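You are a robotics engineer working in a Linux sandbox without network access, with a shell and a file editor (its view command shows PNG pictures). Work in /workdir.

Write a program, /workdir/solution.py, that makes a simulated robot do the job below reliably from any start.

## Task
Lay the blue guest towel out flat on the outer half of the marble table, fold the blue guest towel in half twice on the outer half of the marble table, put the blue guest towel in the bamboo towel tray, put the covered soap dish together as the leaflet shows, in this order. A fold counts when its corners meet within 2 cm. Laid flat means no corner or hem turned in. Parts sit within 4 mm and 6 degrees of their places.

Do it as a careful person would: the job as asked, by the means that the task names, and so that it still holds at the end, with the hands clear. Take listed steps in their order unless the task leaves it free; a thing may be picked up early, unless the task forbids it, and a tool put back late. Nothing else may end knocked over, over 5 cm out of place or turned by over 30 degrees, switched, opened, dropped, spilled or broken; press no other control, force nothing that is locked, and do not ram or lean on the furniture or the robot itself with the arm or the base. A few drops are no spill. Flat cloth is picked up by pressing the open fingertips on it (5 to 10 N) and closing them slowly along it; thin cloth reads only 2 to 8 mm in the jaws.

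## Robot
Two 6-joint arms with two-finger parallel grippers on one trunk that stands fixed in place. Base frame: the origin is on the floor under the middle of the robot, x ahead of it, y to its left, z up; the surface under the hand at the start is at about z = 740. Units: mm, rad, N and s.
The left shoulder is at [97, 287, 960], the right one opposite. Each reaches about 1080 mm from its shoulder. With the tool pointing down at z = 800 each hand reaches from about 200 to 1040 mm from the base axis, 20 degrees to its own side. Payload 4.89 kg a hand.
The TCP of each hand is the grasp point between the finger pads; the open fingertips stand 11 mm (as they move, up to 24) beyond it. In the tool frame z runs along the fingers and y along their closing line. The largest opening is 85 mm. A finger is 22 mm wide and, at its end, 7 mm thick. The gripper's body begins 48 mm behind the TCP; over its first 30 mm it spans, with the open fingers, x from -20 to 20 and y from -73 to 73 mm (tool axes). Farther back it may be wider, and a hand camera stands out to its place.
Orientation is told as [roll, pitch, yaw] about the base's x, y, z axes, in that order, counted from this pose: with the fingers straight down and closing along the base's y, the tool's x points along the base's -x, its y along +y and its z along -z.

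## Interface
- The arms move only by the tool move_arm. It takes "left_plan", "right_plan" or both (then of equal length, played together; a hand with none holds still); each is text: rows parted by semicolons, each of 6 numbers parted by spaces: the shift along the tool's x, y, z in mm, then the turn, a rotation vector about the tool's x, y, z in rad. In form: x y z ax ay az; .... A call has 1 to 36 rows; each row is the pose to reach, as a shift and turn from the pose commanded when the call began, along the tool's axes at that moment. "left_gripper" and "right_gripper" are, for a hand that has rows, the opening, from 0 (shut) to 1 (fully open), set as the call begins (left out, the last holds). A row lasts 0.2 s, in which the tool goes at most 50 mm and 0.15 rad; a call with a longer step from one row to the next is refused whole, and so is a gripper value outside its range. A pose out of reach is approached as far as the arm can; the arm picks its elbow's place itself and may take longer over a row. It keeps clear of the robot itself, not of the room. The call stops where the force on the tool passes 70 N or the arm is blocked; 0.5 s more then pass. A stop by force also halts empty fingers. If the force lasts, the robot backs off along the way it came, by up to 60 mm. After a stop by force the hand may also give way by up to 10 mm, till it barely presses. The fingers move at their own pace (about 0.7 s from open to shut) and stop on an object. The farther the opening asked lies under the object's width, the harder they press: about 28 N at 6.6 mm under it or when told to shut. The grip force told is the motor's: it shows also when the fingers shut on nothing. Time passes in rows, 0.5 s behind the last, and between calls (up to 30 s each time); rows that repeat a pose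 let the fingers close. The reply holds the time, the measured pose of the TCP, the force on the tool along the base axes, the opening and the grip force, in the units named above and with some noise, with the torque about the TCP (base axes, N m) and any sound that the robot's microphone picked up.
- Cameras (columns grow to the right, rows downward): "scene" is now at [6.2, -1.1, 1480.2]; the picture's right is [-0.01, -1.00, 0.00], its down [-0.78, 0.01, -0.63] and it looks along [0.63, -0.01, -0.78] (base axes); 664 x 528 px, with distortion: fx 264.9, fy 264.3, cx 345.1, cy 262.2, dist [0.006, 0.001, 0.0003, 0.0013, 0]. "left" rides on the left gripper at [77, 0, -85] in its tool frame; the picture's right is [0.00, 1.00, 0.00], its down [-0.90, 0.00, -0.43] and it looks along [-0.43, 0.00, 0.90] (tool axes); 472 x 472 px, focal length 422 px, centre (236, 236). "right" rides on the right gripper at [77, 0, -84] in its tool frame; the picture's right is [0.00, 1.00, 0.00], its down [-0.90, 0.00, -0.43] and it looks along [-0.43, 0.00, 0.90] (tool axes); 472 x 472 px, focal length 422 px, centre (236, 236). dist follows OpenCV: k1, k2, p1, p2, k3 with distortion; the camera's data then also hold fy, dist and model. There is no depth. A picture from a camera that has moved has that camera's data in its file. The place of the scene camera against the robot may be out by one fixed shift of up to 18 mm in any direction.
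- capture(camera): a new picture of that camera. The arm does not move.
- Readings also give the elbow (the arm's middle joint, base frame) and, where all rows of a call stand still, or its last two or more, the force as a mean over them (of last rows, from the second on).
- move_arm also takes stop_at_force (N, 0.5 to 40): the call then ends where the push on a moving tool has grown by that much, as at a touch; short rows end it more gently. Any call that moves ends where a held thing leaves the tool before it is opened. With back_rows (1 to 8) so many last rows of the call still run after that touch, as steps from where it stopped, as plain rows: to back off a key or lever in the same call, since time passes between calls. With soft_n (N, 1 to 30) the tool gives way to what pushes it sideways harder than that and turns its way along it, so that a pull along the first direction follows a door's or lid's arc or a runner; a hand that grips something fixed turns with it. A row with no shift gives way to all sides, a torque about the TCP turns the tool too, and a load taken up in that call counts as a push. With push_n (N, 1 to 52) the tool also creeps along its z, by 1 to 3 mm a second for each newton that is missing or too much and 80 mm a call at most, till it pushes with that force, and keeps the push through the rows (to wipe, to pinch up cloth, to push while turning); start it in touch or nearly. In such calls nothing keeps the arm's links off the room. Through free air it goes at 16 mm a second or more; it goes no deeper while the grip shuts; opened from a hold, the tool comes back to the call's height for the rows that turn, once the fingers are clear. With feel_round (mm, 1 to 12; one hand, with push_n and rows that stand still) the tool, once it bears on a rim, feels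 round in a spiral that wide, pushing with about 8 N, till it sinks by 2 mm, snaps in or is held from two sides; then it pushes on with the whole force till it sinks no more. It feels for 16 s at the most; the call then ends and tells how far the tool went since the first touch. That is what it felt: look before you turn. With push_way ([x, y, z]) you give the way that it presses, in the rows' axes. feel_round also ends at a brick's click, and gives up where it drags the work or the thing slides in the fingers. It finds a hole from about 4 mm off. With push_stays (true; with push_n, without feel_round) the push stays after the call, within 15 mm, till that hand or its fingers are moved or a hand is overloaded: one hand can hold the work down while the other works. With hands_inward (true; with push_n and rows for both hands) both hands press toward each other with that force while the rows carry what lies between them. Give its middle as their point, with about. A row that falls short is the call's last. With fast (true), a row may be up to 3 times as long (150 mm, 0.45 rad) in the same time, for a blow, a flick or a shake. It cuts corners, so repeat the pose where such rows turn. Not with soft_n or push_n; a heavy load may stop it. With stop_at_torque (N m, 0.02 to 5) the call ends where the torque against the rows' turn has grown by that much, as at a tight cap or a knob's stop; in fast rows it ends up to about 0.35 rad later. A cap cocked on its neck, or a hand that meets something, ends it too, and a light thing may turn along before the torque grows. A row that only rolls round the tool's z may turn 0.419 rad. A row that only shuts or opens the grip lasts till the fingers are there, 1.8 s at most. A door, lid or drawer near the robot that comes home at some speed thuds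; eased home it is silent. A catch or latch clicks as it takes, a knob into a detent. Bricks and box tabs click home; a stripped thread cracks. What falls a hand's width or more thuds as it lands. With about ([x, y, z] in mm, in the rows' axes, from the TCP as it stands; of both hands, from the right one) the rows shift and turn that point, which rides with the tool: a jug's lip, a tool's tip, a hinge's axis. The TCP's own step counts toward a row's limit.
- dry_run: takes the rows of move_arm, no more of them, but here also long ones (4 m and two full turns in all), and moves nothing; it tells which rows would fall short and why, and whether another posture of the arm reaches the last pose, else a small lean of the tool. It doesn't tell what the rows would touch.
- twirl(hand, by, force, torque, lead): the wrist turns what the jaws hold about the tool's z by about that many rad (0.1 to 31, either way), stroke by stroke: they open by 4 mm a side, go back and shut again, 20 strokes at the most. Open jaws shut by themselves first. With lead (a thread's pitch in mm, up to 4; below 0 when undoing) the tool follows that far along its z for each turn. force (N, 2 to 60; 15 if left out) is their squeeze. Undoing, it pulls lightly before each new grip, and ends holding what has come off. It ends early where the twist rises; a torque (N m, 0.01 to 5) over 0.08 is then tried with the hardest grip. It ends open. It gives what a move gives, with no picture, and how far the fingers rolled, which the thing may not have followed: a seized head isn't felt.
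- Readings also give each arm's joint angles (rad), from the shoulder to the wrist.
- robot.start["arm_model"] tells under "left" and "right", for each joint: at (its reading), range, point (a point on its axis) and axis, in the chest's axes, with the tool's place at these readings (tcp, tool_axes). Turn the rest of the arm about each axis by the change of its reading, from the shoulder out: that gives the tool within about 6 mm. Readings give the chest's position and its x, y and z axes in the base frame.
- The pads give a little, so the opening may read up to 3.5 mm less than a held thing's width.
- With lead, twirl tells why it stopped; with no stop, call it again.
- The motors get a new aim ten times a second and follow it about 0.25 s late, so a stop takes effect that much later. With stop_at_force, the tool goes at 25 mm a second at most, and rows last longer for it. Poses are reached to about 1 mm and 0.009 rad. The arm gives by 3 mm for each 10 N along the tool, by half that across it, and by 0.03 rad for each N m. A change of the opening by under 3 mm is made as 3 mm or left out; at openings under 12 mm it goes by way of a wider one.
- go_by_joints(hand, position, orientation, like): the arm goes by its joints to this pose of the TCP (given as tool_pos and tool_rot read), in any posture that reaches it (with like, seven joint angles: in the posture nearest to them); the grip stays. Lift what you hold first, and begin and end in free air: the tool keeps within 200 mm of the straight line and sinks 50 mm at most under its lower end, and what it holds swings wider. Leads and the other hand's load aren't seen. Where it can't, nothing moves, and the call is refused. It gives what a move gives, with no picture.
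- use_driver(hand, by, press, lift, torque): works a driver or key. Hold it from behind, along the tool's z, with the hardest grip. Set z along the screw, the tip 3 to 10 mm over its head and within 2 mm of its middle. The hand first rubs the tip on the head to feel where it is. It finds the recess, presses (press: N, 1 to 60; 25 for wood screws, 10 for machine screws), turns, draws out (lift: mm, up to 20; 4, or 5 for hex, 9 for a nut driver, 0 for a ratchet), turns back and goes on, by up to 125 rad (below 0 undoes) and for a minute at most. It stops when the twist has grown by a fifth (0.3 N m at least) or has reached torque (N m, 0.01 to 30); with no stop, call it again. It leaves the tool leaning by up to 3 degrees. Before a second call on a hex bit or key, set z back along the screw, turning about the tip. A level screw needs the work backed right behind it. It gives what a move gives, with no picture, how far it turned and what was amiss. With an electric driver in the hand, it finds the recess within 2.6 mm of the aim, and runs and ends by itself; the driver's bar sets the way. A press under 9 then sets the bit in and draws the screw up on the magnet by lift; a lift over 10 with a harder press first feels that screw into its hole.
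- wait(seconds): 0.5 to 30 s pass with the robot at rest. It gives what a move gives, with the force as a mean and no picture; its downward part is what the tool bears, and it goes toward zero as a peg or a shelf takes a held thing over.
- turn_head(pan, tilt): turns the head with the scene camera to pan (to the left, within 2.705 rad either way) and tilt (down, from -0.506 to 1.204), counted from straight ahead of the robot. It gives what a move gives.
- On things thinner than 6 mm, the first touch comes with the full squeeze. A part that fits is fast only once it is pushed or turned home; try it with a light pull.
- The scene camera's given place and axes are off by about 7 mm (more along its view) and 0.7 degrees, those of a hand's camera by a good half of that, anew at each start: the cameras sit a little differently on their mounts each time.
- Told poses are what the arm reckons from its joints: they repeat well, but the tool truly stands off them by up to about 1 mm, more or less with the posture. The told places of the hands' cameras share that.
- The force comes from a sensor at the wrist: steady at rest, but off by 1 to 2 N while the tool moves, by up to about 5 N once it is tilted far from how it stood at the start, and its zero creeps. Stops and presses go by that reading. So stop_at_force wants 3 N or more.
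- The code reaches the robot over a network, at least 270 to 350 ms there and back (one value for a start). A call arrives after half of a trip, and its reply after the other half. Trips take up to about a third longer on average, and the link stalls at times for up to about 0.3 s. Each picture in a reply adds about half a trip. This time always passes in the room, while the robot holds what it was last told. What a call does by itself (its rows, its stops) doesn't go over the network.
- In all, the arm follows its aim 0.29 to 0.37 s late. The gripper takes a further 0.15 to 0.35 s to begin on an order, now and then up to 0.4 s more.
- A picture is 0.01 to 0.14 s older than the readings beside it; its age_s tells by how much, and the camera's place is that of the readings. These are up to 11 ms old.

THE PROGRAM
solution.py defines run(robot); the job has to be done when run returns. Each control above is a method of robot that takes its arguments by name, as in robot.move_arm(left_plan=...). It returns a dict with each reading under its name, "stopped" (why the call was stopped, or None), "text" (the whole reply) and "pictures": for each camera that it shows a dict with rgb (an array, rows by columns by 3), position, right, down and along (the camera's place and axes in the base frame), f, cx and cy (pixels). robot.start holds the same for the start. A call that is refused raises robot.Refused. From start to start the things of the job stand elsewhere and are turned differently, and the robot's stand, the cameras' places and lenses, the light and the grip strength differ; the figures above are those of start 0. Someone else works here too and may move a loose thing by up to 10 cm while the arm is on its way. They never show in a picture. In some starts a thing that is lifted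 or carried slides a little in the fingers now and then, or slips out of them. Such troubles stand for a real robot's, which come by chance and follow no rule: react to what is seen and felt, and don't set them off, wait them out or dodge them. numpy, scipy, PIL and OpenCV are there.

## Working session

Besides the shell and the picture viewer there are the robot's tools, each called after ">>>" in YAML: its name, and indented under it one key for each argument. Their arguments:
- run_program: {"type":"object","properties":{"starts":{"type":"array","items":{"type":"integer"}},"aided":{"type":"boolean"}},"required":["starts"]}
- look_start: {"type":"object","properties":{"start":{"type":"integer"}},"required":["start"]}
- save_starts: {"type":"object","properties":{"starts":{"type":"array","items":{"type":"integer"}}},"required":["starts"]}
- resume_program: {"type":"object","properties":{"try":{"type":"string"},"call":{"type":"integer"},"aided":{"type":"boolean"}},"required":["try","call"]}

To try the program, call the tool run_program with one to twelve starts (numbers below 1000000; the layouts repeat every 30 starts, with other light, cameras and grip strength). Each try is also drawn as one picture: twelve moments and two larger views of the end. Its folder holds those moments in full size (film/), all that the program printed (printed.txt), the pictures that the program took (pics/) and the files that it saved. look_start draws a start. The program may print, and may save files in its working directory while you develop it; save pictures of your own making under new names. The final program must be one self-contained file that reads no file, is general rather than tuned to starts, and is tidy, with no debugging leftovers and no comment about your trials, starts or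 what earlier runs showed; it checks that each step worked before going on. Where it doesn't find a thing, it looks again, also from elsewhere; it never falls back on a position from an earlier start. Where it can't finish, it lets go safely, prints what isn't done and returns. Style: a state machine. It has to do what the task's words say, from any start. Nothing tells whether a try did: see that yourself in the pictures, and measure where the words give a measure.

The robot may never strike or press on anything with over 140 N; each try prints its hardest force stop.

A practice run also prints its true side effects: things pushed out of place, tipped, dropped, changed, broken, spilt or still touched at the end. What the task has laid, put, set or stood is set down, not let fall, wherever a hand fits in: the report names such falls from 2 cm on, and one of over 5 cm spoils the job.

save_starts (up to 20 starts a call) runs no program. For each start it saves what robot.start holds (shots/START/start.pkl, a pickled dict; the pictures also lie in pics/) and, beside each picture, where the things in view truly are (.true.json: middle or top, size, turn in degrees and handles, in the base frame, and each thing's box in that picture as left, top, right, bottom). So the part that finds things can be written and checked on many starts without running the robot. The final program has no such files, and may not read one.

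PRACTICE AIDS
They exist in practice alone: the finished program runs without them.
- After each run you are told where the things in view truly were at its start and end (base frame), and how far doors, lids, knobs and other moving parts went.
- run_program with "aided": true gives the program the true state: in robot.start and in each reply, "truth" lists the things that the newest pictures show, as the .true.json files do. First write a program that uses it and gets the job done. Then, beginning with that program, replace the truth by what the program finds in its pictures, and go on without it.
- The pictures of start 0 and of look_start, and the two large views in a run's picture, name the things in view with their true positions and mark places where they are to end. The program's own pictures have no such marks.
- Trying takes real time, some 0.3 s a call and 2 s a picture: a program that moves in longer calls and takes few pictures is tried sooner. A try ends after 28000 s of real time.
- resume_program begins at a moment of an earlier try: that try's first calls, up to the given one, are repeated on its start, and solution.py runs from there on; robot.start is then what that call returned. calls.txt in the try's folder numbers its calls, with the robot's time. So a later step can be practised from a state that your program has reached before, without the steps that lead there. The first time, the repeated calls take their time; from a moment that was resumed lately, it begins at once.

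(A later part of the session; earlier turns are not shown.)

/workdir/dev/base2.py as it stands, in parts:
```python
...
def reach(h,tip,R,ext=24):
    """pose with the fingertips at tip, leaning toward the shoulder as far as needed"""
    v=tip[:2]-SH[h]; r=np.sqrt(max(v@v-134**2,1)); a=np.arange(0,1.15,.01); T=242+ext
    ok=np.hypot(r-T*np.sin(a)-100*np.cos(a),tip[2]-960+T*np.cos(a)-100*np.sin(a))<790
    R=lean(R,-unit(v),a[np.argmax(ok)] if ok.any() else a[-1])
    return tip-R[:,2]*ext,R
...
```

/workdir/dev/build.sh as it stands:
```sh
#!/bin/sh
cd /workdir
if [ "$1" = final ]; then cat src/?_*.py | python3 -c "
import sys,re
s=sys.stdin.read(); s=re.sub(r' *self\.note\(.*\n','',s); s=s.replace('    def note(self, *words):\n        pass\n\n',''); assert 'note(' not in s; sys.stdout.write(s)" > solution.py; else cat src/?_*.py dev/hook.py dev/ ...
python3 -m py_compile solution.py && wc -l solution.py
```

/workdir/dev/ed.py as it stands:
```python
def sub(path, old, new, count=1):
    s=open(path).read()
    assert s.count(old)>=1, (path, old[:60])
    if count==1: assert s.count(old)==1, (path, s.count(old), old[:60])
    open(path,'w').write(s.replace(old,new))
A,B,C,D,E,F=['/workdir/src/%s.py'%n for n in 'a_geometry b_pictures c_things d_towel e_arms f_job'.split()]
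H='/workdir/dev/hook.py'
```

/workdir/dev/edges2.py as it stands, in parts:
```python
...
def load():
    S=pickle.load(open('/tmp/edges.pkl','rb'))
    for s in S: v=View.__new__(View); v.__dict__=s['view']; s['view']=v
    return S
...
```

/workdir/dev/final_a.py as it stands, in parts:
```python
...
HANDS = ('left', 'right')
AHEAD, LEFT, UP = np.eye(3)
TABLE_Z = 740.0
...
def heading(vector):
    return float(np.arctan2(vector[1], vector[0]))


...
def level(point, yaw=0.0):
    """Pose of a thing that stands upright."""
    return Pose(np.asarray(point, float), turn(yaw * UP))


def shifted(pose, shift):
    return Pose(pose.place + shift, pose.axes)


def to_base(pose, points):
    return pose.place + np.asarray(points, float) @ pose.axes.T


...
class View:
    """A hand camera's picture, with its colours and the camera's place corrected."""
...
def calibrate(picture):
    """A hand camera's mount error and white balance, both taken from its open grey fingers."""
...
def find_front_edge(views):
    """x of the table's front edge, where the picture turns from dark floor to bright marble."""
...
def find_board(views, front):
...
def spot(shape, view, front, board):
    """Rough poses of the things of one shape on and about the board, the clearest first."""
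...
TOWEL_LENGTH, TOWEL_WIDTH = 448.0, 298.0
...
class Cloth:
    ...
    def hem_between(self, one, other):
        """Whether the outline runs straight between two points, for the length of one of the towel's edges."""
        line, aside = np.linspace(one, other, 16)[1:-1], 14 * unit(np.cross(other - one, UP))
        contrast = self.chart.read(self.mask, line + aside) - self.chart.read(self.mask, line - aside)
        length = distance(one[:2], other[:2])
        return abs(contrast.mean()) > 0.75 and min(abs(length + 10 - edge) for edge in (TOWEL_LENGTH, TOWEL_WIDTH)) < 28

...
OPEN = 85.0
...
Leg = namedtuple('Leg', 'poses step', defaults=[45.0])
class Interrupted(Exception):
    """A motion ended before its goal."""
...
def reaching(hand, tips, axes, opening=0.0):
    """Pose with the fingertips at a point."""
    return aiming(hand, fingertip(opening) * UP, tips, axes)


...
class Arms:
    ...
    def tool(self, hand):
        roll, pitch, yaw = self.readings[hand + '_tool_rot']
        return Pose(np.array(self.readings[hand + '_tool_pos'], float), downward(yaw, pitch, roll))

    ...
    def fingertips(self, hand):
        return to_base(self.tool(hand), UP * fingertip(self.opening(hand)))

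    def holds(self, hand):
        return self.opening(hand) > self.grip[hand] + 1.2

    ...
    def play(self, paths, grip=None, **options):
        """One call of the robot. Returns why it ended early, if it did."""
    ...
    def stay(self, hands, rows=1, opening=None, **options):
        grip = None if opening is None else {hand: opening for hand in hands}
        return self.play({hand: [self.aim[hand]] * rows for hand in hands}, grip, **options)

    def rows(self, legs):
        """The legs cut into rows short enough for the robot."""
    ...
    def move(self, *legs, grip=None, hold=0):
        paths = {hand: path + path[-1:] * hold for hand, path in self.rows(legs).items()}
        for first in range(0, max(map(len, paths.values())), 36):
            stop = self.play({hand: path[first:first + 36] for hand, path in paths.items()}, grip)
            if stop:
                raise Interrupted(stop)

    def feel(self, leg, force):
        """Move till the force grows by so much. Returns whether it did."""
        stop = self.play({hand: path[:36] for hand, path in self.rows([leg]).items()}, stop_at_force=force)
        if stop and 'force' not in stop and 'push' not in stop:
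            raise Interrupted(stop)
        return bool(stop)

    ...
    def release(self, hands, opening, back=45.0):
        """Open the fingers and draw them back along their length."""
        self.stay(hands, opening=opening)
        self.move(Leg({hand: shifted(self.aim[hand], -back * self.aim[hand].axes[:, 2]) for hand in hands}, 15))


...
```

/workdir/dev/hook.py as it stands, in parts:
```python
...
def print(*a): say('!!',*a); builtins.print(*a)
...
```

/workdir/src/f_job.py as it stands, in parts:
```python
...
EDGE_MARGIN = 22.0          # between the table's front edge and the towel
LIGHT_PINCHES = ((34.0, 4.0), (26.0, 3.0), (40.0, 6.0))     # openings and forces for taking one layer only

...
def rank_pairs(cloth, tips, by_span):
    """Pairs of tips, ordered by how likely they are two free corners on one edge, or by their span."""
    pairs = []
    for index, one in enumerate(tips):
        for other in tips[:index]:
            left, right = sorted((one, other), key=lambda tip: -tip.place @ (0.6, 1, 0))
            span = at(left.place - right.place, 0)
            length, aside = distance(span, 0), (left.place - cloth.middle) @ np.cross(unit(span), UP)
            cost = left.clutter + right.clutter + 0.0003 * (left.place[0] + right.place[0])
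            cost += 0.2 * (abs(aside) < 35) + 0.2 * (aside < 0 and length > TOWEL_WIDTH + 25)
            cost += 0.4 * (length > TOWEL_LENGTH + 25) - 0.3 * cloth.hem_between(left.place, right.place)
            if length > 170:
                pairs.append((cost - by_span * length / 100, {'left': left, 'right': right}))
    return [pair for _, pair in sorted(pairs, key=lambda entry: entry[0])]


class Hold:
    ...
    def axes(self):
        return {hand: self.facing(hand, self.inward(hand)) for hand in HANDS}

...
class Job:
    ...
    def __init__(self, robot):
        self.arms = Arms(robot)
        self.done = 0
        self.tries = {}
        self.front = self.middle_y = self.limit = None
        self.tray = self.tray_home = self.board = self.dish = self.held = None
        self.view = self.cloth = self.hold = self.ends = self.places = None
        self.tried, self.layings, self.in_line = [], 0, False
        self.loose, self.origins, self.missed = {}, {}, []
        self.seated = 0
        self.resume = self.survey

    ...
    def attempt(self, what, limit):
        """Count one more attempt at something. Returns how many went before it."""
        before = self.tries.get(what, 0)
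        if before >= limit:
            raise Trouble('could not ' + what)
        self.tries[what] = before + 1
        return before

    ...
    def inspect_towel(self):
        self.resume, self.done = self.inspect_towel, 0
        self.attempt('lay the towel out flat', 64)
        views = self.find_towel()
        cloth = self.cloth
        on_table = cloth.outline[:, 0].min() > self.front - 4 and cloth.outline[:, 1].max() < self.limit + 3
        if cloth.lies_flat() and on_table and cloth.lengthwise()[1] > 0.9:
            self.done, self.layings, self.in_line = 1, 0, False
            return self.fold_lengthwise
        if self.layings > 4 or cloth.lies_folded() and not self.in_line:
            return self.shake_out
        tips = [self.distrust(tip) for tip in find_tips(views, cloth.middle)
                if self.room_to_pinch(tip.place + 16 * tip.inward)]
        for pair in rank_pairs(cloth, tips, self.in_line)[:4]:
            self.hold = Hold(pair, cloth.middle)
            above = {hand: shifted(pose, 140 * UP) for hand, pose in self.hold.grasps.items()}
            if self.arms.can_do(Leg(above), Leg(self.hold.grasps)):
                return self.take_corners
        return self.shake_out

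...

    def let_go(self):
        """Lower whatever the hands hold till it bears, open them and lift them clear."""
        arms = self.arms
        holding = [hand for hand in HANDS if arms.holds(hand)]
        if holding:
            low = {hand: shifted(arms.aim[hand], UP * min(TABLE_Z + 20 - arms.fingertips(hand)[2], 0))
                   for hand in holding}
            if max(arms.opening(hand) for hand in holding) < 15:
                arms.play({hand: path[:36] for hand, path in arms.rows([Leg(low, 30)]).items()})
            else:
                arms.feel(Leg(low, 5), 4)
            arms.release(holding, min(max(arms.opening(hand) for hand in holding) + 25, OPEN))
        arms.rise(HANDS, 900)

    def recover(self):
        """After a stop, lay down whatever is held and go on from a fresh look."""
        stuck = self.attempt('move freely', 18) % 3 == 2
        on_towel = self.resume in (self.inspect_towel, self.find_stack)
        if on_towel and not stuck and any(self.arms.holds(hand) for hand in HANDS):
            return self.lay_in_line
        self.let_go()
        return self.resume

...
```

View /tmp/v.png

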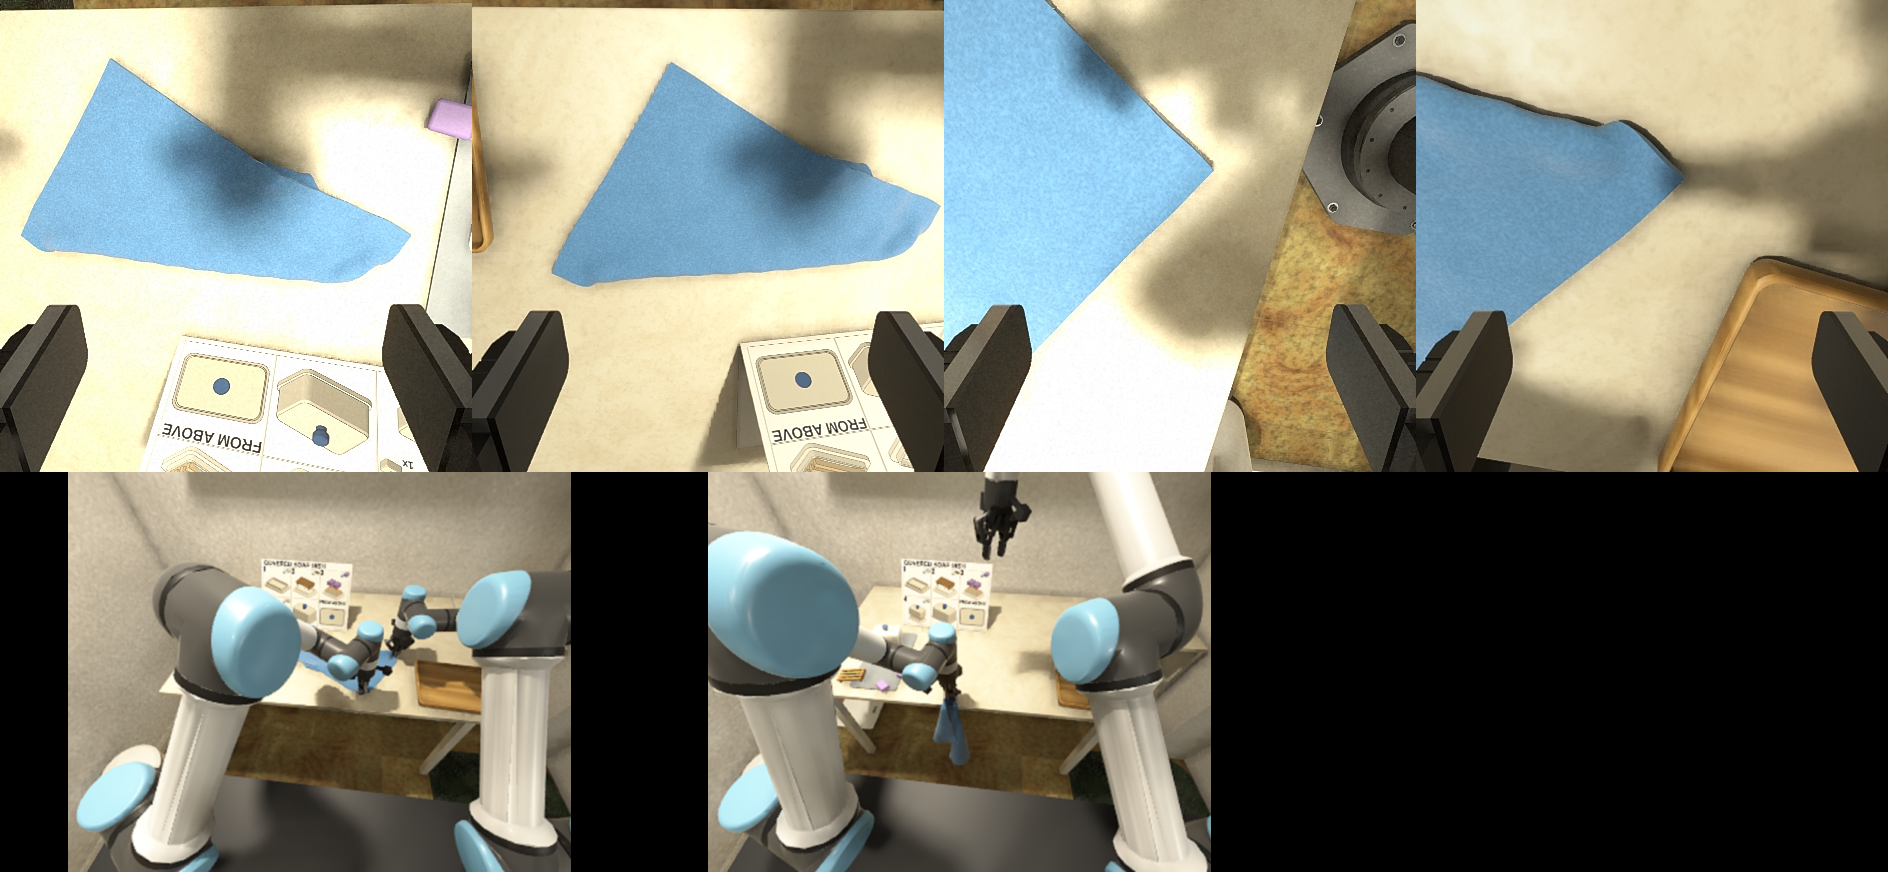

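```bash
cd /workdir; cat dev/hook.py dev/x9.py; cat dev/ids.py | head -30; python3 - <<'EOF'
import pickle,glob
f=glob.glob('shots/*/start.pkl')[0]
s=pickle.load(open(f,'rb'))
for h in ('left','right'):
    m=s['arm_model'][h]
    print(h, m if not isinstance(m,dict) else {k:(v if k!='joints' else [(j['at'],j['range']) for j in v]) for k,v in m.items()})
EOF
```

```text
# ---- development hook (not part of the final program)
import builtins, pickle, time, traceback
_log=open('log.txt','w'); LOG=[]; TRUTH={}
np.set_printoptions(precision=1,suppress=True,linewidth=220)
def say(*a): builtins.print(*a,file=_log,flush=True)
def print(*a): say('!!',*a); builtins.print(*a)
class Spy:
    def __init__(s,robot): s.r=robot; s.start=robot.start; s.last=dict(robot.start); s.state=''; s.n=0; s.job=None
    def __getattr__(s,k): return getattr(s.r,k)
    def move_arm(s,**a):
        o=s.r.move_arm(**a); s.last.update(o); s.n+=1
        hs=[h for h in HANDS if h+'_plan' in a]
        say('  %3d %5.1f'%(s.n,o['t']),'%2d'%(a[hs[0]+'_plan'].count(';')+1),' | '.join('%s %s F%s g%d w%.1f'%(h[0],np.array(o[h+'_tool_pos']),np.round(o[h+'_ft_force']).astype(int),o[h+'_gripper_force'],o[h+'_width']) for h in hs),
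            ' '.join(k for k in a if not k.startswith(HANDS)),(o['stopped'] or '')[:110])
        return o
    def capture(s,camera):
        o=s.r.capture(camera=camera); s.n+=1
        LOG.append(dict(tag=s.state,cam=camera,pic=o['pictures'][camera],truth=o.get('truth'),width=s.last.get(camera+'_width'),n=s.n,t=s.last['t']))
        for t in o.get('truth') or []:
            if t['name']=='blue guest towel':
                C=np.array(t['own_corners']).astype(int)
                if TRUTH.get('C')!=C.tolist(): say('      towel',C.tolist(),t['lies_open'])
                TRUTH['C']=C.tolist()
        return o
def spread(C): return max(distance(a[:2],b[:2]) for a in C for b in C)
def result(tag):
    if 'C' not in TRUTH: return
    C=np.array(TRUTH['C'])
    if tag=='flat':
        m=C.mean(0); k=lambda a,b:int(np.argmax((C-m)@(a,b,0))); TRUTH['k']=[k(-1,1),k(1,1),k(1,-1),k(-1,-1)]; return
    C=C[TRUTH['k']]
    if tag=='F1': say('RESULT F1 left',C[1]-C[0],'right',C[2]-C[3],'base',C[0],C[3])
    else: say('RESULT',tag,C[2]-C[3],C[1]-C[3],C[0]-C[3],'base',C[3],'spread %.0f'%spread(C))
def _note(self,*a):
    if a[0]=='look':
        self.arms.robot.capture('right'); result(a[1])
        if 'k' in TRUTH: say('        in tool (base li ui t)',*to_own(self.arms.tool('right'),np.array(TRUTH['C'])[TRUTH['k'][::-1]]).round().astype(int))
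        return
    if a[0]=='spread':
        E=[e for e in LOG[-3:] if e['tag']=='check_stack' and 'corner' not in e]; c=a[2]; cal=self.arms.calibration['right']; tray=c.place[2]>743
        for e in E: e['corner']=((to_base(c,(6,8,12)),c.axes),c.place[2],'tray' if tray else 'F2',tuple(cal.mount),cal.gains)
        say('    SPREAD est %.1f true %.1f views %d'%(a[1],spread(np.array(TRUTH['C'])) if 'C' in TRUTH else -1,len(E))); return
    say('    NOTE',*[round(x,1) if isinstance(x,float) else x for x in a])
Job.note=_note
Job0={}
def _wrap(name):
    f=Job0[name]=getattr(Job,name)
    def g(self):
        self.arms.robot.state=name; say(name,'(call %d)'%self.arms.robot.n)
        if name=='fold_lengthwise': result('flat')
        if name=='take_corners': say('    NOTE true',[int(min(distance(t.place[:2],c[:2]) for c in np.array(TRUTH['C']))) for t in self.hold.tips.values()] if 'C' in TRUTH else '')
        out=f(self)
        if name=='find_surroundings': say('    front %.0f limit %.0f'%(self.front,self.limit))
        if name=='inspect_towel':
            K,fl=self.cloth.corners(); say('    whole',self.cloth.whole,'area %.3f flaw %.1f'%(self.cloth.area/448/298,fl),np.linalg.norm(K-np.roll(K,-1,0),axis=1) if fl<999 else '','fill %.2f'%(self.cloth.area/self.cloth.length/self.cloth.width),[(t.place,round(t.clutter,2)) for t in self.hold.tips.values()] if out==self.take_corners else '')
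        if name=='check_strip': result('F1')
        if name=='fold_across': result('F2')
        if name in('slide_to_edge','stow'): result(name)
        if name in('fold_across','stow') and self.cloth: say('    stack %.1f %.1f'%(self.cloth.length,self.cloth.width),self.cloth.whole)
        return ROUTE(self,name,out)
    g.__name__=name; setattr(Job,name,g)
for _n in 'survey find_surroundings make_room return_tray inspect_towel take_corners lay_out lay_in_line find_stack shake_out fold_lengthwise check_strip draw_strip_aside fold_across check_stack slide_to_edge stow check_tray find_dish fetch_part look_for_part place_part check_part recover finish'.split():
    if hasattr(Job,_n): _wrap(_n)
_fit=Shape.fit
def _fit2(self,views,start,slack,*a):
    p,q=_fit(self,views,start,slack,*a); import sys
    who=sys._getframe(1).f_code.co_name
    if who.startswith('<'): who=sys._getframe(2).f_code.co_name; who=sys._getframe(3).f_code.co_name if who=='best_fit' else who
    if who in('examine','place_part','check_part','find_dish','slide_tray'):
        nm=[k for k in('TRAY','DISH','GRID','SOAP','COVER') if globals()[k] is self][0]
        say('    fit',nm,self.middle(p),'yaw %.1f tilt %.1f q %.2f'%(np.degrees(heading(p.axes[:,0])),np.degrees(tilt_of(p)),q),'d',to_own(start,self.middle(p))-self.size*UP/2)
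        tn={'DISH':'china soap dish','GRID':'bamboo drain grid','SOAP':'lavender guest soap','COVER':'china soap dish cover'}.get(nm)
        T=[t for t in LOG[-1]['truth'] or [] if t['name']==tn]
        if T: t=min(T,key=lambda t:distance(t['centre'],self.middle(p))); say('        true',t['centre'],t['yaw'],t['tilt'],'err',self.middle(p)-t['centre'])
        LOG[-1].setdefault('fits',[]).append((nm,tuple(start),tuple(p),q,len(views)))
    return p,q
Shape.fit=_fit2
_play=Arms.play
def _play2(self,paths,grip=None,**o):
    stop=_play(self,paths,grip,**o)
    if stop and 'short' in stop:
        for h,p in paths.items(): say('    SHORT',h,p[-1].place,self.tool(h).place,turn_between(self.tool(h).axes,p[-1].axes)*57.3,np.array(self.readings[h+'_joint angles'])*57.3)
        say('    TEXT',self.readings['text'][:700].replace('\n',' / '))
    return stop
Arms.play=_play2
def ROUTE(job,name,out): return out
def SETUP(job,robot): pass
def run(robot):
    t0=time.time(); spy=Spy(robot); job=Job(spy); SETUP(job,robot)
    try: job.run()
    except Exception: say(traceback.format_exc()); builtins.print(traceback.format_exc()[-600:])
    finally: pickle.dump(LOG,open('log.pkl','wb')); say('wall %.0f'%(time.time()-t0))
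def ROUTE(job,name,out):
    if name=='return_tray' and out==job.find_dish: job.look_at_stack(job.tray.place,TRAY_FLOOR); result('end')
    if name=='stow' and job.cloth: say('    in tray',to_own(job.tray,job.cloth.box.place))
    return out
IDS=[(0, [611.0, -11.0]), (1, [704.0, 136.0]), (2, [543.0, 25.0]), (3, [493.0, 239.0]), (4, [607.0, 2.0]), (5, [536.0, 144.0]), (6, [628.0, 132.0]), (7, [593.0, 151.0]), (8, [642.0, 87.0]), (9, [691.0, 61.0]), (10, [487.0, 90.0]), (11, [548.0, 130.0]), (12, [613.0, 166.0]), (13, [639.0, 171.0]), (14, [635.0, 183.0]), (15, [738.0, 155.0]), (16, [625.0, 141.0]), (17, [702.0, 62.0]), (18, [575.0, 110.0]), (19, [695.0, 121.0]), (20, [640.0, 104.0]), (21, [614.0, 179.0]), (22, [599.0, 114.0]), (23, [726.0, 19.0]), (24, [494.0, 95.0]), (25, [716.0, 62.0]), (26, [506.0, 39.0]), (27, [580.0, 203.0]), (28, [654.0, 180.0]), (29, [704.0, -4.0])]
def which(robot):
    c=[t for t in robot.start['truth'] if t['name']=='blue guest towel'][0]['centre']
    return min(IDS,key=lambda r:distance(r[1],c[:2]))[0]
left {'at': [-0.62867, -0.06842, 0.0, 2.02685, 1.95861, 1.5708, -0.62902], 'range': [[-2.96706, 2.96706], [-1.65806, 1.95477], [0.0, 0.0], [0.03491, 2.86234], [-1.15192, 4.76475], [-2.96706, 2.96706], [-3.05433, 3.05433]], 'point': [[60.0, 420.0, 0.0], [141.2, 308.4, 0.0], [141.2, 308.4, 0.0], [40.6, 397.3, 424.0], [334.2, 610.7, 275.8], [408.8, 508.0, 275.8], [489.7, 566.8, 175.9]], 'axis': [[0.0, 0.0, -1.0], [-0.5881, 0.8088, 0.0], [0.0, 0.0, 0.0], [-0.5881, 0.8088, 0.0], [0.5881, -0.8088, 0.0], [0.8088, 0.5881, 0.0002], [-0.0002, -0.0002, 1.0]], 'slides': [False, False, False, False, False, False, False], 'tcp': [489.8, 566.8, 33.8], 'tool_axes': [[-1.0, 0.0003, -0.0002], [0.0003, 1.0, 0.0002], [0.0002, 0.0002, -1.0]]}
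right {'at': [0.58015, 0.47805, 0.0, 1.27095, 1.74812, 1.57132, 0.58085], 'range': [[-2.96706, 2.96706], [-1.65806, 1.95477], [0.0, 0.0], [0.03491, 2.86234], [-1.15192, 4.76475], [-2.96706, 2.96706], [-3.05433, 3.05433]], 'point': [[60.0, -420.0, 0.0], [-15.6, -304.6, 0.0], [-15.6, -304.6, 0.0], [219.7, -307.0, 377.4], [542.4, -95.5, 307.9], [472.8, 10.7, 307.9], [556.4, 65.4, 207.8]], 'axis': [[0.0, 0.0, 1.0], [-0.5481, 0.8364, 0.0], [0.0, 0.0, 0.0], [-0.5481, 0.8364, 0.0], [0.5481, -0.8364, 0.0], [-0.8364, -0.5481, 0.0008], [-0.0004, -0.0008, -1.0]], 'slides': [False, False, False, False, False, False, False], 'tcp': [556.3, 65.3, 65.8], 'tool_axes': [[-1.0, 0.0008, 0.0004], [0.0008, 1.0, -0.0008], [-0.0004, -0.0008, -1.0]]}
```

```bash
cd /workdir; cat > dev/x10.py <<'EOF'
def SETUP(job,robot):
    job.front=448.0; job.limit=322.0; job.middle_y=job.limit-45-TOWEL_LENGTH/2
    job.tray=job.tray_home=level((585,-410,740),np.radians(87))
    job.arms.grip={h:45.0 for h in HANDS}; job.layings=2
    job.survey=job.inspect_towel
    job.n=0
def ROUTE(job,name,out):
    say('    joints',[np.array(job.arms.readings[h+'_joint angles'])*57.3 for h in HANDS])
    if name=='inspect_towel':
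        job.n+=1
        if job.n>1: return None
    return out
EOF
python3 - <<'EOF'
import sys, json, numpy as np, cv2
sys.path.insert(0,'/workdir/dev')
import importlib.util
sp=importlib.util.spec_from_file_location('S','/workdir/dev/final_a.py'); S=importlib.util.module_from_spec(sp); sp.loader.exec_module(S)
def pic(n):
    d=json.load(open('/workdir/runs/030_start109/pics/'+n+'.json')); d['rgb']=cv2.imread('/workdir/runs/030_start109/pics/'+n+'.png')[...,::-1]; return d
cl=S.calibrate(pic('002_left')); cr=S.calibrate(pic('003_right'))
V=[S.View(pic('002_left'),cl),S.View(pic('003_right'),cr)]
front=S.find_front_edge(V); print(front)
v=S.View(pic('006_left'),cl); b=S.find_board([v],front)
th=[(S.BOARD,b)]+[(s,p) for s in (S.SOAP,S.GRID) for p in S.spot(s,v,front,b)]
print(min(S.to_base(p,s.vertices)[:,1].min() for s,p in th))
print(S.View(pic('020_right'),cr).tool.place)
EOF
```

```text
448.46445188678354
324.51750517899404
[ 554.38155983 -448.35125947 1040.90336221]
```

```bash
cd /workdir; sed -i 's/job.front=448.0; job.limit=322.0/job.front=448.46; job.limit=324.52/' dev/x10.py; sh dev/build.sh dev/x10.py
```

```text
2027 solution.py
```

>>> resume_program:
  try: "030_start109"
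  call: 52
  aided: true

```text
start 109: the program ran to its end; ended at 157 s after 24 calls; force stops 0; side effects: gs tray was pushed out of place; picture: runs/031_start109/film.png
truly, at the start (base frame, mm): blue guest towel middle [695.0, 121.0, 759.0], its own corners [[786.0, 23.0, 743.0], [675.0, 79.0, 743.0], [536.0, 94.0, 760.0], [753.0, 277.0, 746.0]], 34% lying open; outer half of the marble table top [663.0, 100.0, 740.0], turned 90.0 degrees; tray top [585.0, -182.0, 746.0], turned -93.0 degrees; bamboo drain grid middle [538.0, 555.0, 755.0], turned -85.0 degrees; lavender guest soap middle [498.0, 413.0, 759.0], turned 51.0 degrees; lavender guest soap middle [562.0, 349.0, 757.0], turned 77.0 degrees; china soap dish cover middle [776.0, 484.0, 787.0], turned -85.0 degrees; bamboo towel tray middle [585.0, -182.0, 754.0], turned -93.0 degrees; soap board middle [658.0, 455.0, 744.0], turned -90.0 degrees; china soap dish middle [670.0, 455.0, 758.0], turned -90.0 degrees
truly, at the end (base frame, mm): blue guest towel middle [666.0, 34.0, 755.0], its own corners [[576.0, -69.0, 746.0], [621.0, -77.0, 743.0], [542.0, 46.0, 755.0], [713.0, 279.0, 743.0]], 48% lying open; outer half of the marble table top [663.0, 100.0, 740.0], turned 90.0 degrees; tray top [585.0, -409.0, 746.0], turned -93.0 degrees; bamboo drain grid middle [538.0, 555.0, 755.0], turned -85.0 degrees; lavender guest soap middle [498.0, 413.0, 759.0], turned 51.0 degrees; lavender guest soap middle [562.0, 349.0, 757.0], turned 77.0 degrees; china soap dish cover middle [776.0, 484.0, 787.0], turned -85.0 degrees
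Interrupted: the right hand fell short
Interrupted: the right hand fell short
Not done: lay the towel out flat
Not done: fold the towel in half
Not done: fold the towel in half again
Not done: put the towel in the tray
Not done: put the soap dish together
```

```bash
cd /workdir; cut -c1-900 runs/031_start109/log.txt
```

```text
inspect_towel (call 0)
    1 104.2  1 l [734.5 272.9 880.5] F[0 0 0] g0 w44.9 | r [ 734.8 -192.6  879.3] F[1 0 0] g0 w44.9  
    2 107.0  9 l [ 604.   197.9 1172.2] F[ 0 -1  0] g0 w84.6 | r [ 604.2  -84.8 1170.9] F[1 0 1] g0 w84.6  
      towel [[698, 328, 743], [651, 169, 743], [744, -207, 748], [503, -46, 747]] 0.64
    whole True area 0.612 flaw inf  fill 0.61 [(array([508.3, -47. , 746.5]), np.float32(0.3)), (array([ 746.3, -205.8,  747.6]), np.float32(0.28))]
    joints [array([ 3.9, 12.7,  0. , 70.9, 77.6, 77.9,  3.7]), array([14.7, 19. ,  0. , 63.4, 78.7, 77.6, 15. ])]
take_corners (call 4)
    NOTE true [5, 2]
    5 114.5 23 l [524.1 -41.9 908.8] F[0 0 0] g0 w84.6 | r [ 741.5 -189.2  909. ] F[1 0 0] g0 w84.6  
    8 117.6  4 l [523.  -43.  769.5] F[0 0 0] g0 w52.6 | r [ 741.9 -189.5  769.7] F[ 0 -1  0] g0 w51.5  
    9 119.2  3 l [523.  -43.3 763.5] F[-1  0  4] g0 w52.6 | r [ 741.8 -189.4  763.8] F[-1 -1  6] g0 w51.9 push_n 
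   10 122.0  2 l [526.3 -44.4 766.2] F[ 6 -4  7] g24 w4.7 | r [ 740.3 -187.6  767.2] F[-4  3  7] g37 w2.7 push_n 
    joints [array([ 33.1,  39.3,   0. ,  96.6, 136.4,  89.9, 136.8]), array([  7.9,  45.5,   0. ,  83.8, 129.2,  89.5, 173.4])]
lay_out (call 10)
   11 128.7 29 l [ 478.4  141.8 1172.1] F[ 29 -20  -2] g31 w6.2 | r [ 646.5   33.5 1168.3] F[-28  18   2] g39 w3.5  
    SHORT left [ 470.3  147.7 1174. ] [ 478.4  141.8 1172.1] [-0.1  1.1  0.9] [ 17.9  -1.6   0.   87.5  86.9  89.5 -26.2]
    SHORT right [ 656.6   23.4 1174. ] [ 646.5   33.5 1168.3] [ 1.2 -0.6 -1.3] [ 27.   37.2   0.   36.   72.3  89.  -16.7]
    TEXT t: 128.7 / left_tool_pos: [478.4, 141.8, 1172.1] / left_tool_rot: [-0.002, -0.019, -0.769] / left_ft_force: [29.2, -20.2, -2.3] / left_torque: [-0.24, -0.48, 0.64] / left_width: 6.2 / left_gripper_force: 31.9 / left_joint angles: [0.312, -0.028, 0.0, 1.527, 1.517, 1.562, -0.457] / left_elbow: [46.9, 417.0, 1384.9] / right_tool_pos: [646.5, 33.5, 1168.3] / right_tool_rot: [0.021, 0.01, 0.763] / right_ft_force: [-28.5, 18.5, 1.5] / right_torque: [0.45, 0.71, -0.83] / right_width: 3.5 / right_gripper_force: 39.2 / right_joint angles: [0.471, 0.649, 0.0, 0.628, 1.262, 1.553, -0.291] / right_elbow: [286.0, -296.9, 1299.2] / left joints allow a turn about the tool's z of: [2.443, -3.491] / right joints allow a turn about the tool's 
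!! Interrupted: the right hand fell short
recover (call 11)
    joints [array([ 17.9,  -1.6,   0. ,  87.5,  86.9,  89.5, -26.2]), array([ 27. ,  37.2,   0. ,  36. ,  72.3,  89. , -16.7])]
lay_in_line (call 11)
   12 132.0  1 r [ 636.3   42.3 1168.1] F[0 0 1] g0 w45.2  
   13 133.6  3 r [ 659.3   24.6 1214.5] F[ 0 -1  0] g0 w45.2  
    SHORT right [ 647.5   33.1 1213.3] [ 659.3   24.6 1214.5] [ 1.8 -0.2 -1. ] [ 25.4  45.2   0.   14.3  57.8  87.4 -17.4]
    TEXT t: 133.6 / left_tool_pos: [471.6, 146.1, 1171.0] / left_tool_rot: [-0.005, 0.011, -0.787] / left_ft_force: [0.0, -0.2, -0.8] / left_torque: [0.04, -0.02, 0.02] / left_width: 4.3 / left_gripper_force: 23.5 / left_joint angles: [0.312, -0.03, 0.0, 1.524, 1.484, 1.571, -0.473] / left_elbow: [46.0, 417.0, 1385.2] / right_tool_pos: [659.3, 24.6, 1214.5] / right_tool_rot: [0.052, 0.014, 0.745] / right_ft_force: [0.1, -0.8, 0.4] / right_torque: [0.07, 0.03, -0.02] / right_width: 45.2 / right_gripper_force: 0.0 / right_joint angles: [0.443, 0.789, 0.0, 0.25, 1.009, 1.525, -0.304] / right_elbow: [329.1, -285.1, 1260.0] / right joints allow a turn about the tool's z of: [3.316, -2.618] / chest position: [0.2, -0.2, 960.0] / chest axes: [[
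!! Interrupted: the right hand fell short
recover (call 13)
    joints [array([ 17.9,  -1.7,   0. ,  87.3,  85. ,  90. , -27.1]), array([ 25.4,  45.2,   0. ,  14.3,  57.8,  87.4, -17.4])]
lay_in_line (call 13)
   14 135.2  3 l [ 471.5  146.4 1264.1] F[ 0  0 -1] g24 w4.3  
   15 138.6 12 r [ 515.9 -425.  1061.5] F[ 0 -1  0] g0 w45.2  
   16 146.6 35 l [713.  252.6 782.5] F[-1  0  0] g38 w3.9  
   17 148.6  1 l [713.  252.4 782.8] F[0 0 0] g0 w44.9  
   18 150.2  3 l [712.9 252.2 827.4] F[0 0 0] g0 w44.9  
    joints [array([  3. ,  35.6,   0. ,  91.4, 127. ,  90.2,   3.2]), array([-17.7,  -6.4,   0. , 108. , 101.5,  89.9, -52.1])]
inspect_towel (call 18)
   19 151.6  2 l [712.9 251.7 880.5] F[0 0 0] g0 w44.9  
   20 154.5 10 l [ 603.6  197.3 1171.8] F[ 1 -1  0] g0 w84.6 | r [ 603.9  -85.3 1171.4] F[ 0 -1  1] g0 w85.0  
      towel [[576, -69, 746], [621, -77, 743], [542, 46, 755], [713, 279, 743]] 0.48
    whole True area 0.462 flaw inf  fill 0.66 [(array([714. , 278.6, 746.5]), np.float32(0.64)), (array([ 691.5, -165.4,  746.5]), np.float32(0.35))]
    joints [array([ 4. , 12.8,  0. , 70.9, 77.6, 78.2,  4.3]), array([14.5, 18.9,  0. , 63.5, 78.6, 77.3, 15. ])]
!! Not done: lay the towel out flat
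!! Not done: fold the towel in half
!! Not done: fold the towel in half again
!! Not done: put the towel in the tray
!! Not done: put the soap dish together
wall 132
```

```bash
cd /workdir; cat > dev/v30.py <<'EOF'
import sys, glob, json, numpy as np, cv2, importlib.util, os
sp=importlib.util.spec_from_file_location('S','/workdir/dev/final_a.py'); S=importlib.util.module_from_spec(sp); sp.loader.exec_module(S)
run=sys.argv[1]; tiles=[]
for d in sorted(glob.glob('/workdir/runs/%s_start*'%run)):
    fs=sorted(f for f in glob.glob(d+'/pics/*_left.png'))
    if len(fs)<20: continue
    im=cv2.imread(fs[-5])[40:340,60:410].copy()
    cv2.putText(im,d[-3:],(5,25),0,0.8,(0,0,255),2); tiles.append(im)
while len(tiles)%4: tiles.append(np.zeros_like(tiles[0]))
cv2.imwrite('/tmp/v.png',np.vstack([np.hstack(tiles[i:i+4]) for i in range(0,len(tiles),4)]))
EOF
python3 dev/v30.py 030
```

```text
(no output)
```

View /tmp/v.png

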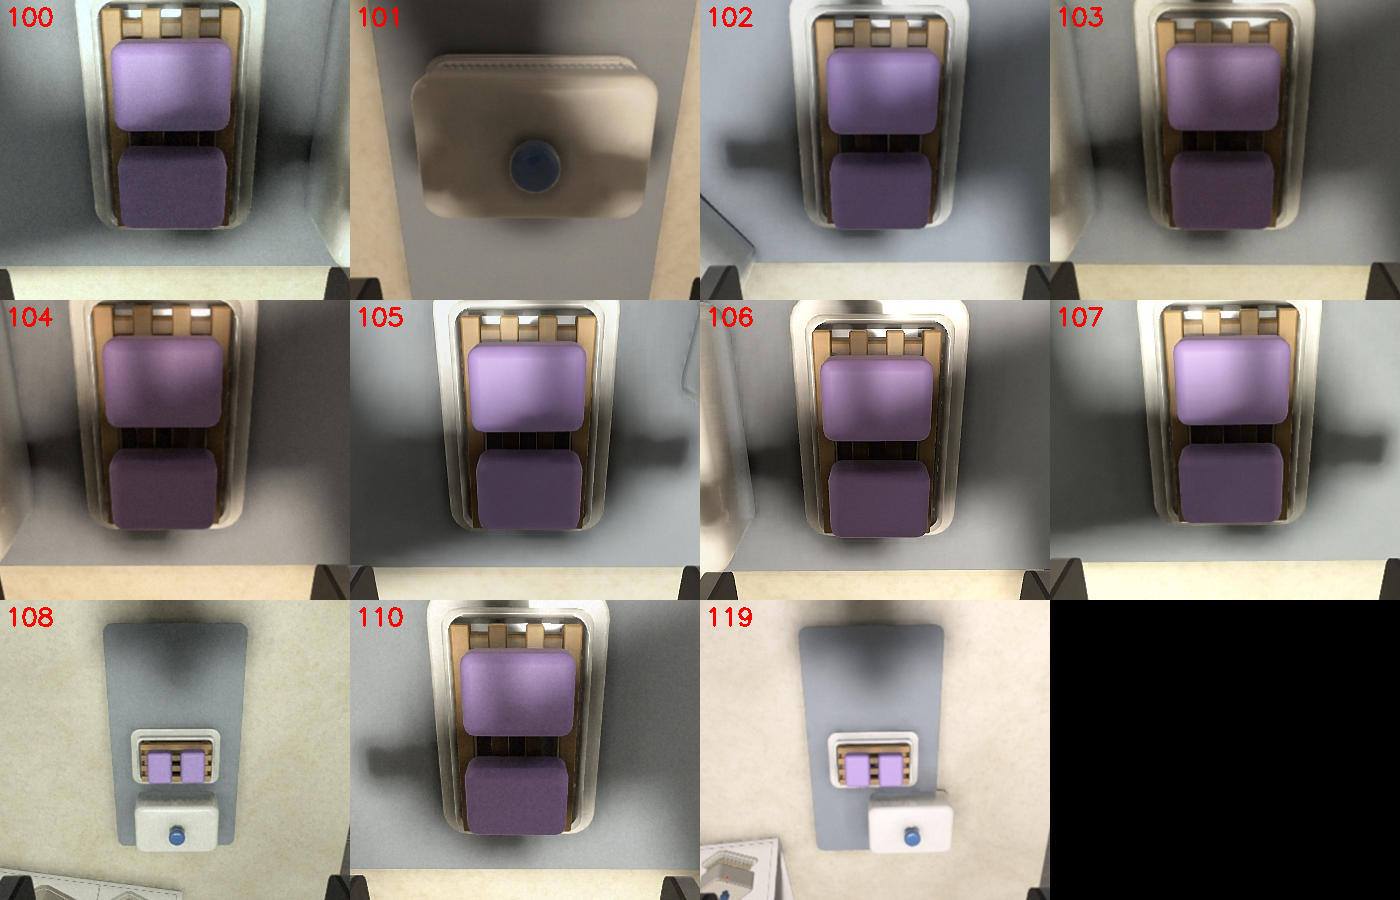

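View /workdir/runs/030_start100/film.png

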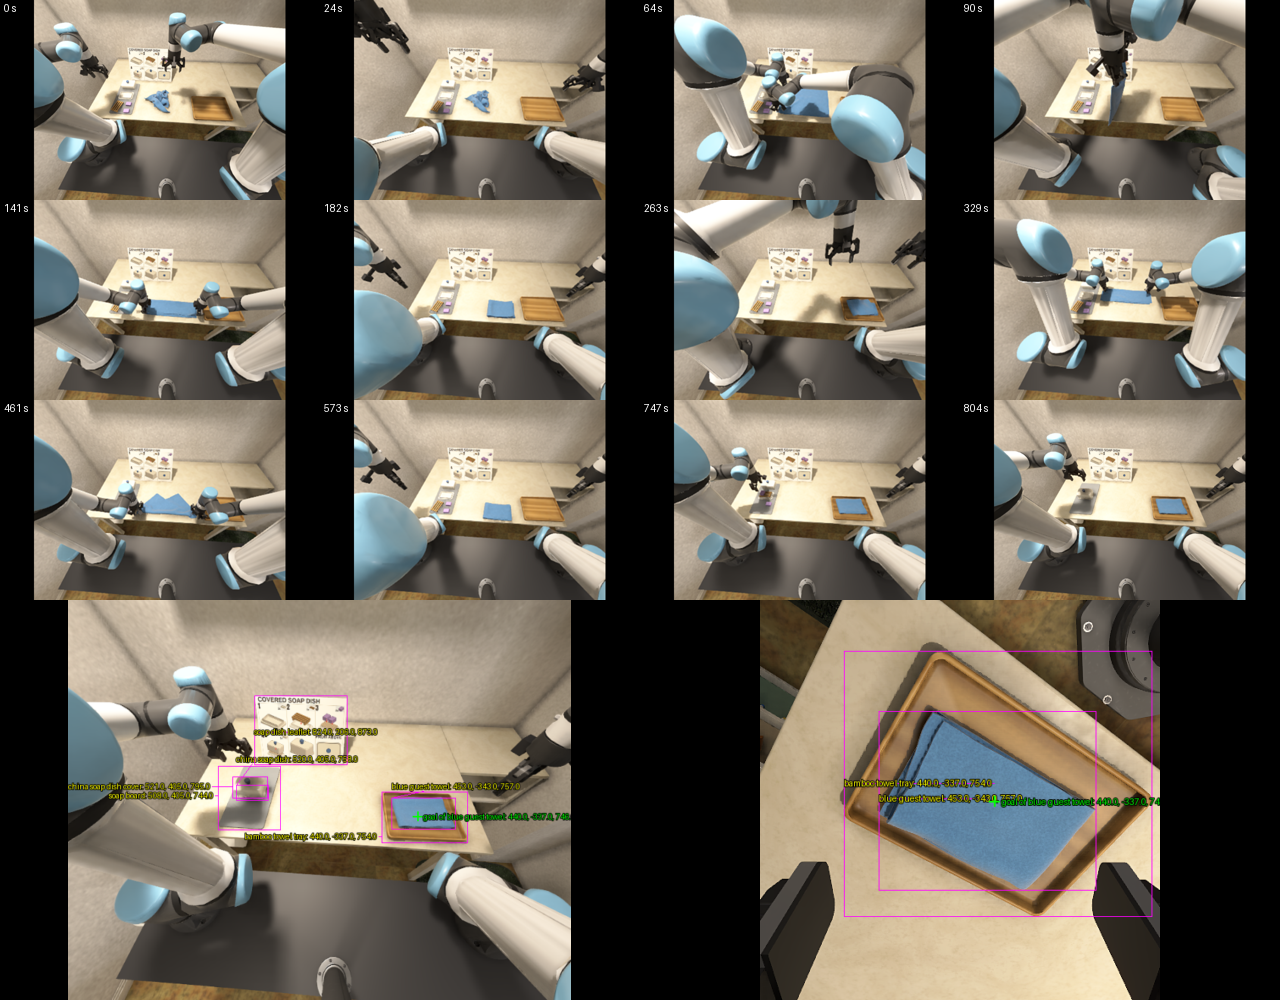

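```bash
cd /workdir; python3 - <<'EOF'
import glob,pickle,numpy as np
for f in sorted(glob.glob('runs/02[0-9]_start*/log.pkl')):
    try: L=pickle.load(open(f,'rb'))
    except Exception as e: continue
    P=[(e['tag'],e['n'],t['centre'],t['yaw']) for e in L for t in (e.get('truth') or []) if 'leaflet' in t['name']]
    if not P: continue
    out=[]
    for a,b in zip(P,P[1:]):
        d=np.linalg.norm(np.array(a[2])-b[2])
        if d>2.5: out.append('%s(%d)->%s(%d) %.0fmm %.0fdeg'%(a[0],a[1],b[0],b[1],d,b[3]-a[3]))
    if out: print(f.split('/')[1],P[0][2:],out)
EOF
python3 - <<'EOF'
import glob,json
for s in range(30):
    fs=glob.glob('/workdir/shots/%d/**/*.true.json'%s,recursive=True)
    T={}
    for f in fs:
        d=json.load(open(f))
        for t in (d if isinstance(d,list) else d.get('things',[])):
            T[t['name']]=t
    lf=T.get('soap dish leaflet'); tb=[t for n,t in T.items() if 'outer half' in n]
    if lf and tb:
        c=tb[0].get('centre') or tb[0].get('top')
        print(s,lf['centre'],lf['yaw'],lf.get('size'),'dx from front',lf['centre'][0]-(c[0]-215), 'corner0',T['blue guest towel']['own_corners'][0], 'c3',T['blue guest towel']['own_corners'][3])
EOF
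```

```text
020_start11 ([800.0, 154.0, 873.0], -73.0) ['take_corners(22)->fold_lengthwise(37) 4mm -1deg', 'fold_lengthwise(38)->fold_lengthwise(44) 9mm -3deg']
021_start51 ([915.0, 306.0, 873.0], -97.0) ['take_corners(140)->take_corners(158) 4mm 0deg']
025_start41 ([800.0, 154.0, 873.0], -73.0) ['take_corners(22)->fold_lengthwise(38) 3mm -1deg', 'fold_lengthwise(39)->fold_lengthwise(45) 10mm -3deg']
025_start56 ([782.0, 57.0, 873.0], -72.0) ['fold_lengthwise(39)->fold_lengthwise(45) 3mm -1deg']
3 [792.0, 217.0, 873.0] -107.0 [420.0, 193.0, 265.0] dx from front 494.0 corner0 [583.0, 142.0, 743.0] c3 [546.0, 397.0, 749.0]
7 [868.0, 221.0, 873.0] -84.0 [420.0, 193.0, 265.0] dx from front 520.0 corner0 [701.0, 86.0, 743.0] c3 [582.0, 313.0, 747.0]
10 [824.0, 206.0, 873.0] -90.0 [420.0, 193.0, 265.0] dx from front 526.0 corner0 [586.0, 13.0, 743.0] c3 [494.0, 233.0, 768.0]
11 [800.0, 154.0, 873.0] -73.0 [420.0, 193.0, 265.0] dx from front 452.0 corner0 [655.0, 51.0, 746.0] c3 [547.0, 288.0, 747.0]
12 [909.0, 142.0, 873.0] -86.0 [420.0, 193.0, 265.0] dx from front 511.0 corner0 [716.0, 85.0, 743.0] c3 [625.0, 328.0, 746.0]
17 [965.0, 95.0, 873.0] -97.0 [420.0, 193.0, 265.0] dx from front 517.0 corner0 [811.0, 1.0, 743.0] c3 [688.0, 226.0, 747.0]
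26 [782.0, 57.0, 873.0] -72.0 [420.0, 193.0, 265.0] dx from front 484.0 corner0 [603.0, -35.0, 743.0] c3 [518.0, 199.0, 747.0]
27 [846.0, 204.0, 873.0] -88.0 [420.0, 193.0, 265.0] dx from front 498.0 corner0 [689.0, 134.0, 743.0] c3 [593.0, 360.0, 746.0]
```

```bash
cd /workdir; cat > /tmp/e.py <<'EOF'
import sys
sys.path.insert(0,'/workdir/dev')
from ed import *
sub(E, '''        """Open the fingers and draw them back along their length."""
        self.stay(hands, opening=opening)
        self.move(Leg({hand: shifted(self.aim[hand], -back * self.aim[hand].axes[:, 2]) for hand in hands}, 15))
''', '''        """Open the fingers and draw them back along their length, as far as the arms reach."""
        self.stay(hands, opening=opening)
        clear = {hand: shifted(self.aim[hand], -back * self.aim[hand].axes[:, 2]) for hand in hands}
        stop = self.play(self.rows([Leg(clear, 15)]))
        if stop and not stop.endswith('fell short'):
            raise Interrupted(stop)
''')
sub(F, '''            cost += 0.4 * (length > TOWEL_LENGTH + 25) - 0.3 * cloth.hem_between(left.place, right.place)
''', '''            cost += 0.4 * (length > TOWEL_LENGTH + 25) - 0.3 * cloth.hem_between(left.place, right.place)
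            cost += 0.3 * (length < TOWEL_WIDTH + 25 and heading(span) > WIDEST_SWING)
''')
sub(F, '''LIGHT_PINCHES = (''', '''WIDEST_SWING = 2.3          # of a held edge that the wrists can follow without twisting the cloth
LIGHT_PINCHES = (''')
sub(F, '''        if holding:
            low = {hand: shifted(arms.aim[hand], UP * min(TABLE_Z + 20 - arms.fingertips(hand)[2], 0))
                   for hand in holding}
            if max(arms.opening(hand) for hand in holding) < 15:
                arms.play({hand: path[:36] for hand, path in arms.rows([Leg(low, 30)]).items()})
            else:
                arms.feel(Leg(low, 5), 4)
            arms.release(holding, min(max(arms.opening(hand) for hand in holding) + 25, OPEN))
''', '''        if holding:
            tips = {hand: arms.fingertips(hand) for hand in holding}
            opening = max(arms.opening(hand) for hand in holding)
            low = {hand: shifted(arms.aim[hand], UP * min(TABLE_Z + 20 - tips[hand][2], 0)) for hand in holding}
            if self.resume in (self.inspect_towel, self.find_stack):
                inward = AHEAD * max(self.front + 140 - min(tip[0] for tip in tips.values()), 0)
                over = {hand: reaching(hand, tips[hand] + inward, arms.aim[hand].axes) for hand in holding}
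                for poses in (over, {hand: shifted(pose, inward) for hand, pose in low.items()}):
                    arms.play(arms.rows([Leg(poses, 30)]))
            else:
                arms.feel(Leg(low, 5), 4)
            arms.release(holding, min(opening + 25, OPEN))
''')
sub(F, '''        """Lower whatever the hands hold till it bears, open them and lift them clear."""
''', '''        """Lower whatever the hands hold till it bears, the towel well clear of the table's edge, and open them."""
''')
sub(F, '''        stuck = self.attempt('move freely', 18) % 3 == 2
        on_towel = self.resume in (self.inspect_towel, self.find_stack)
        if on_towel and not stuck and any(self.arms.holds(hand) for hand in HANDS):
''', '''        self.attempt('move freely', 18)
        self.stops += 1
        if self.stops < 4 and self.holds_towel():
''')
sub(F, '''            if self.resume in (self.inspect_towel, self.find_stack):
                inward''', '''            if self.holds_towel():
                inward''')
sub(F, '''    def let_go(self):
''', '''    def holds_towel(self):
        return self.resume in (self.inspect_towel, self.find_stack) and any(map(self.arms.holds, HANDS))

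    def let_go(self):
''')
sub(F, '''        self.resume, self.done = self.inspect_towel, 0
''', '''        self.resume, self.done, self.stops = self.inspect_towel, 0, 0
''')
sub(F, '''        self.done = 0
        self.tries = {}
''', '''        self.done = self.stops = 0
        self.tries = {}
''')
EOF
python3 /tmp/e.py; grep -n "def holds_towel" -A 40 src/f_job.py
```

```text
893:    def holds_towel(self):
894-        return self.resume in (self.inspect_towel, self.find_stack) and any(map(self.arms.holds, HANDS))
895-
896-    def let_go(self):
897-        """Lower whatever the hands hold till it bears, the towel well clear of the table's edge, and open them."""
898-        arms = self.arms
899-        holding = [hand for hand in HANDS if arms.holds(hand)]
900-        if holding:
901-            tips = {hand: arms.fingertips(hand) for hand in holding}
902-            opening = max(arms.opening(hand) for hand in holding)
903-            low = {hand: shifted(arms.aim[hand], UP * min(TABLE_Z + 20 - tips[hand][2], 0)) for hand in holding}
904-            if self.holds_towel():
905-                inward = AHEAD * max(self.front + 140 - min(tip[0] for tip in tips.values()), 0)
906-                over = {hand: reaching(hand, tips[hand] + inward, arms.aim[hand].axes) for hand in holding}
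907-                for poses in (over, {hand: shifted(pose, inward) for hand, pose in low.items()}):
908-                    arms.play(arms.rows([Leg(poses, 30)]))
909-            else:
910-                arms.feel(Leg(low, 5), 4)
911-            arms.release(holding, min(opening + 25, OPEN))
912-        arms.rise(HANDS, 900)
913-
914-    def recover(self):
915-        """After a stop, lay down whatever is held and go on from a fresh look."""
916-        self.attempt('move freely', 18)
917-        self.stops += 1
918-        if self.stops < 4 and self.holds_towel():
919-            return self.lay_in_line
920-        self.let_go()
921-        return self.resume
922-
923-    def finish(self):
924-        self.arms.rise(HANDS, 950)
925-
926-    def leave(self):
927-        """Let go of everything and bring the tray back to its place."""
928-        try:
929-            self.let_go()
930-            if self.tray_home and distance(self.tray.place, self.tray_home.place) > 12:
931-                self.slide_tray(self.tray_home)
932-            self.finish()
933-        except (Interrupted, Trouble) as stop:
```

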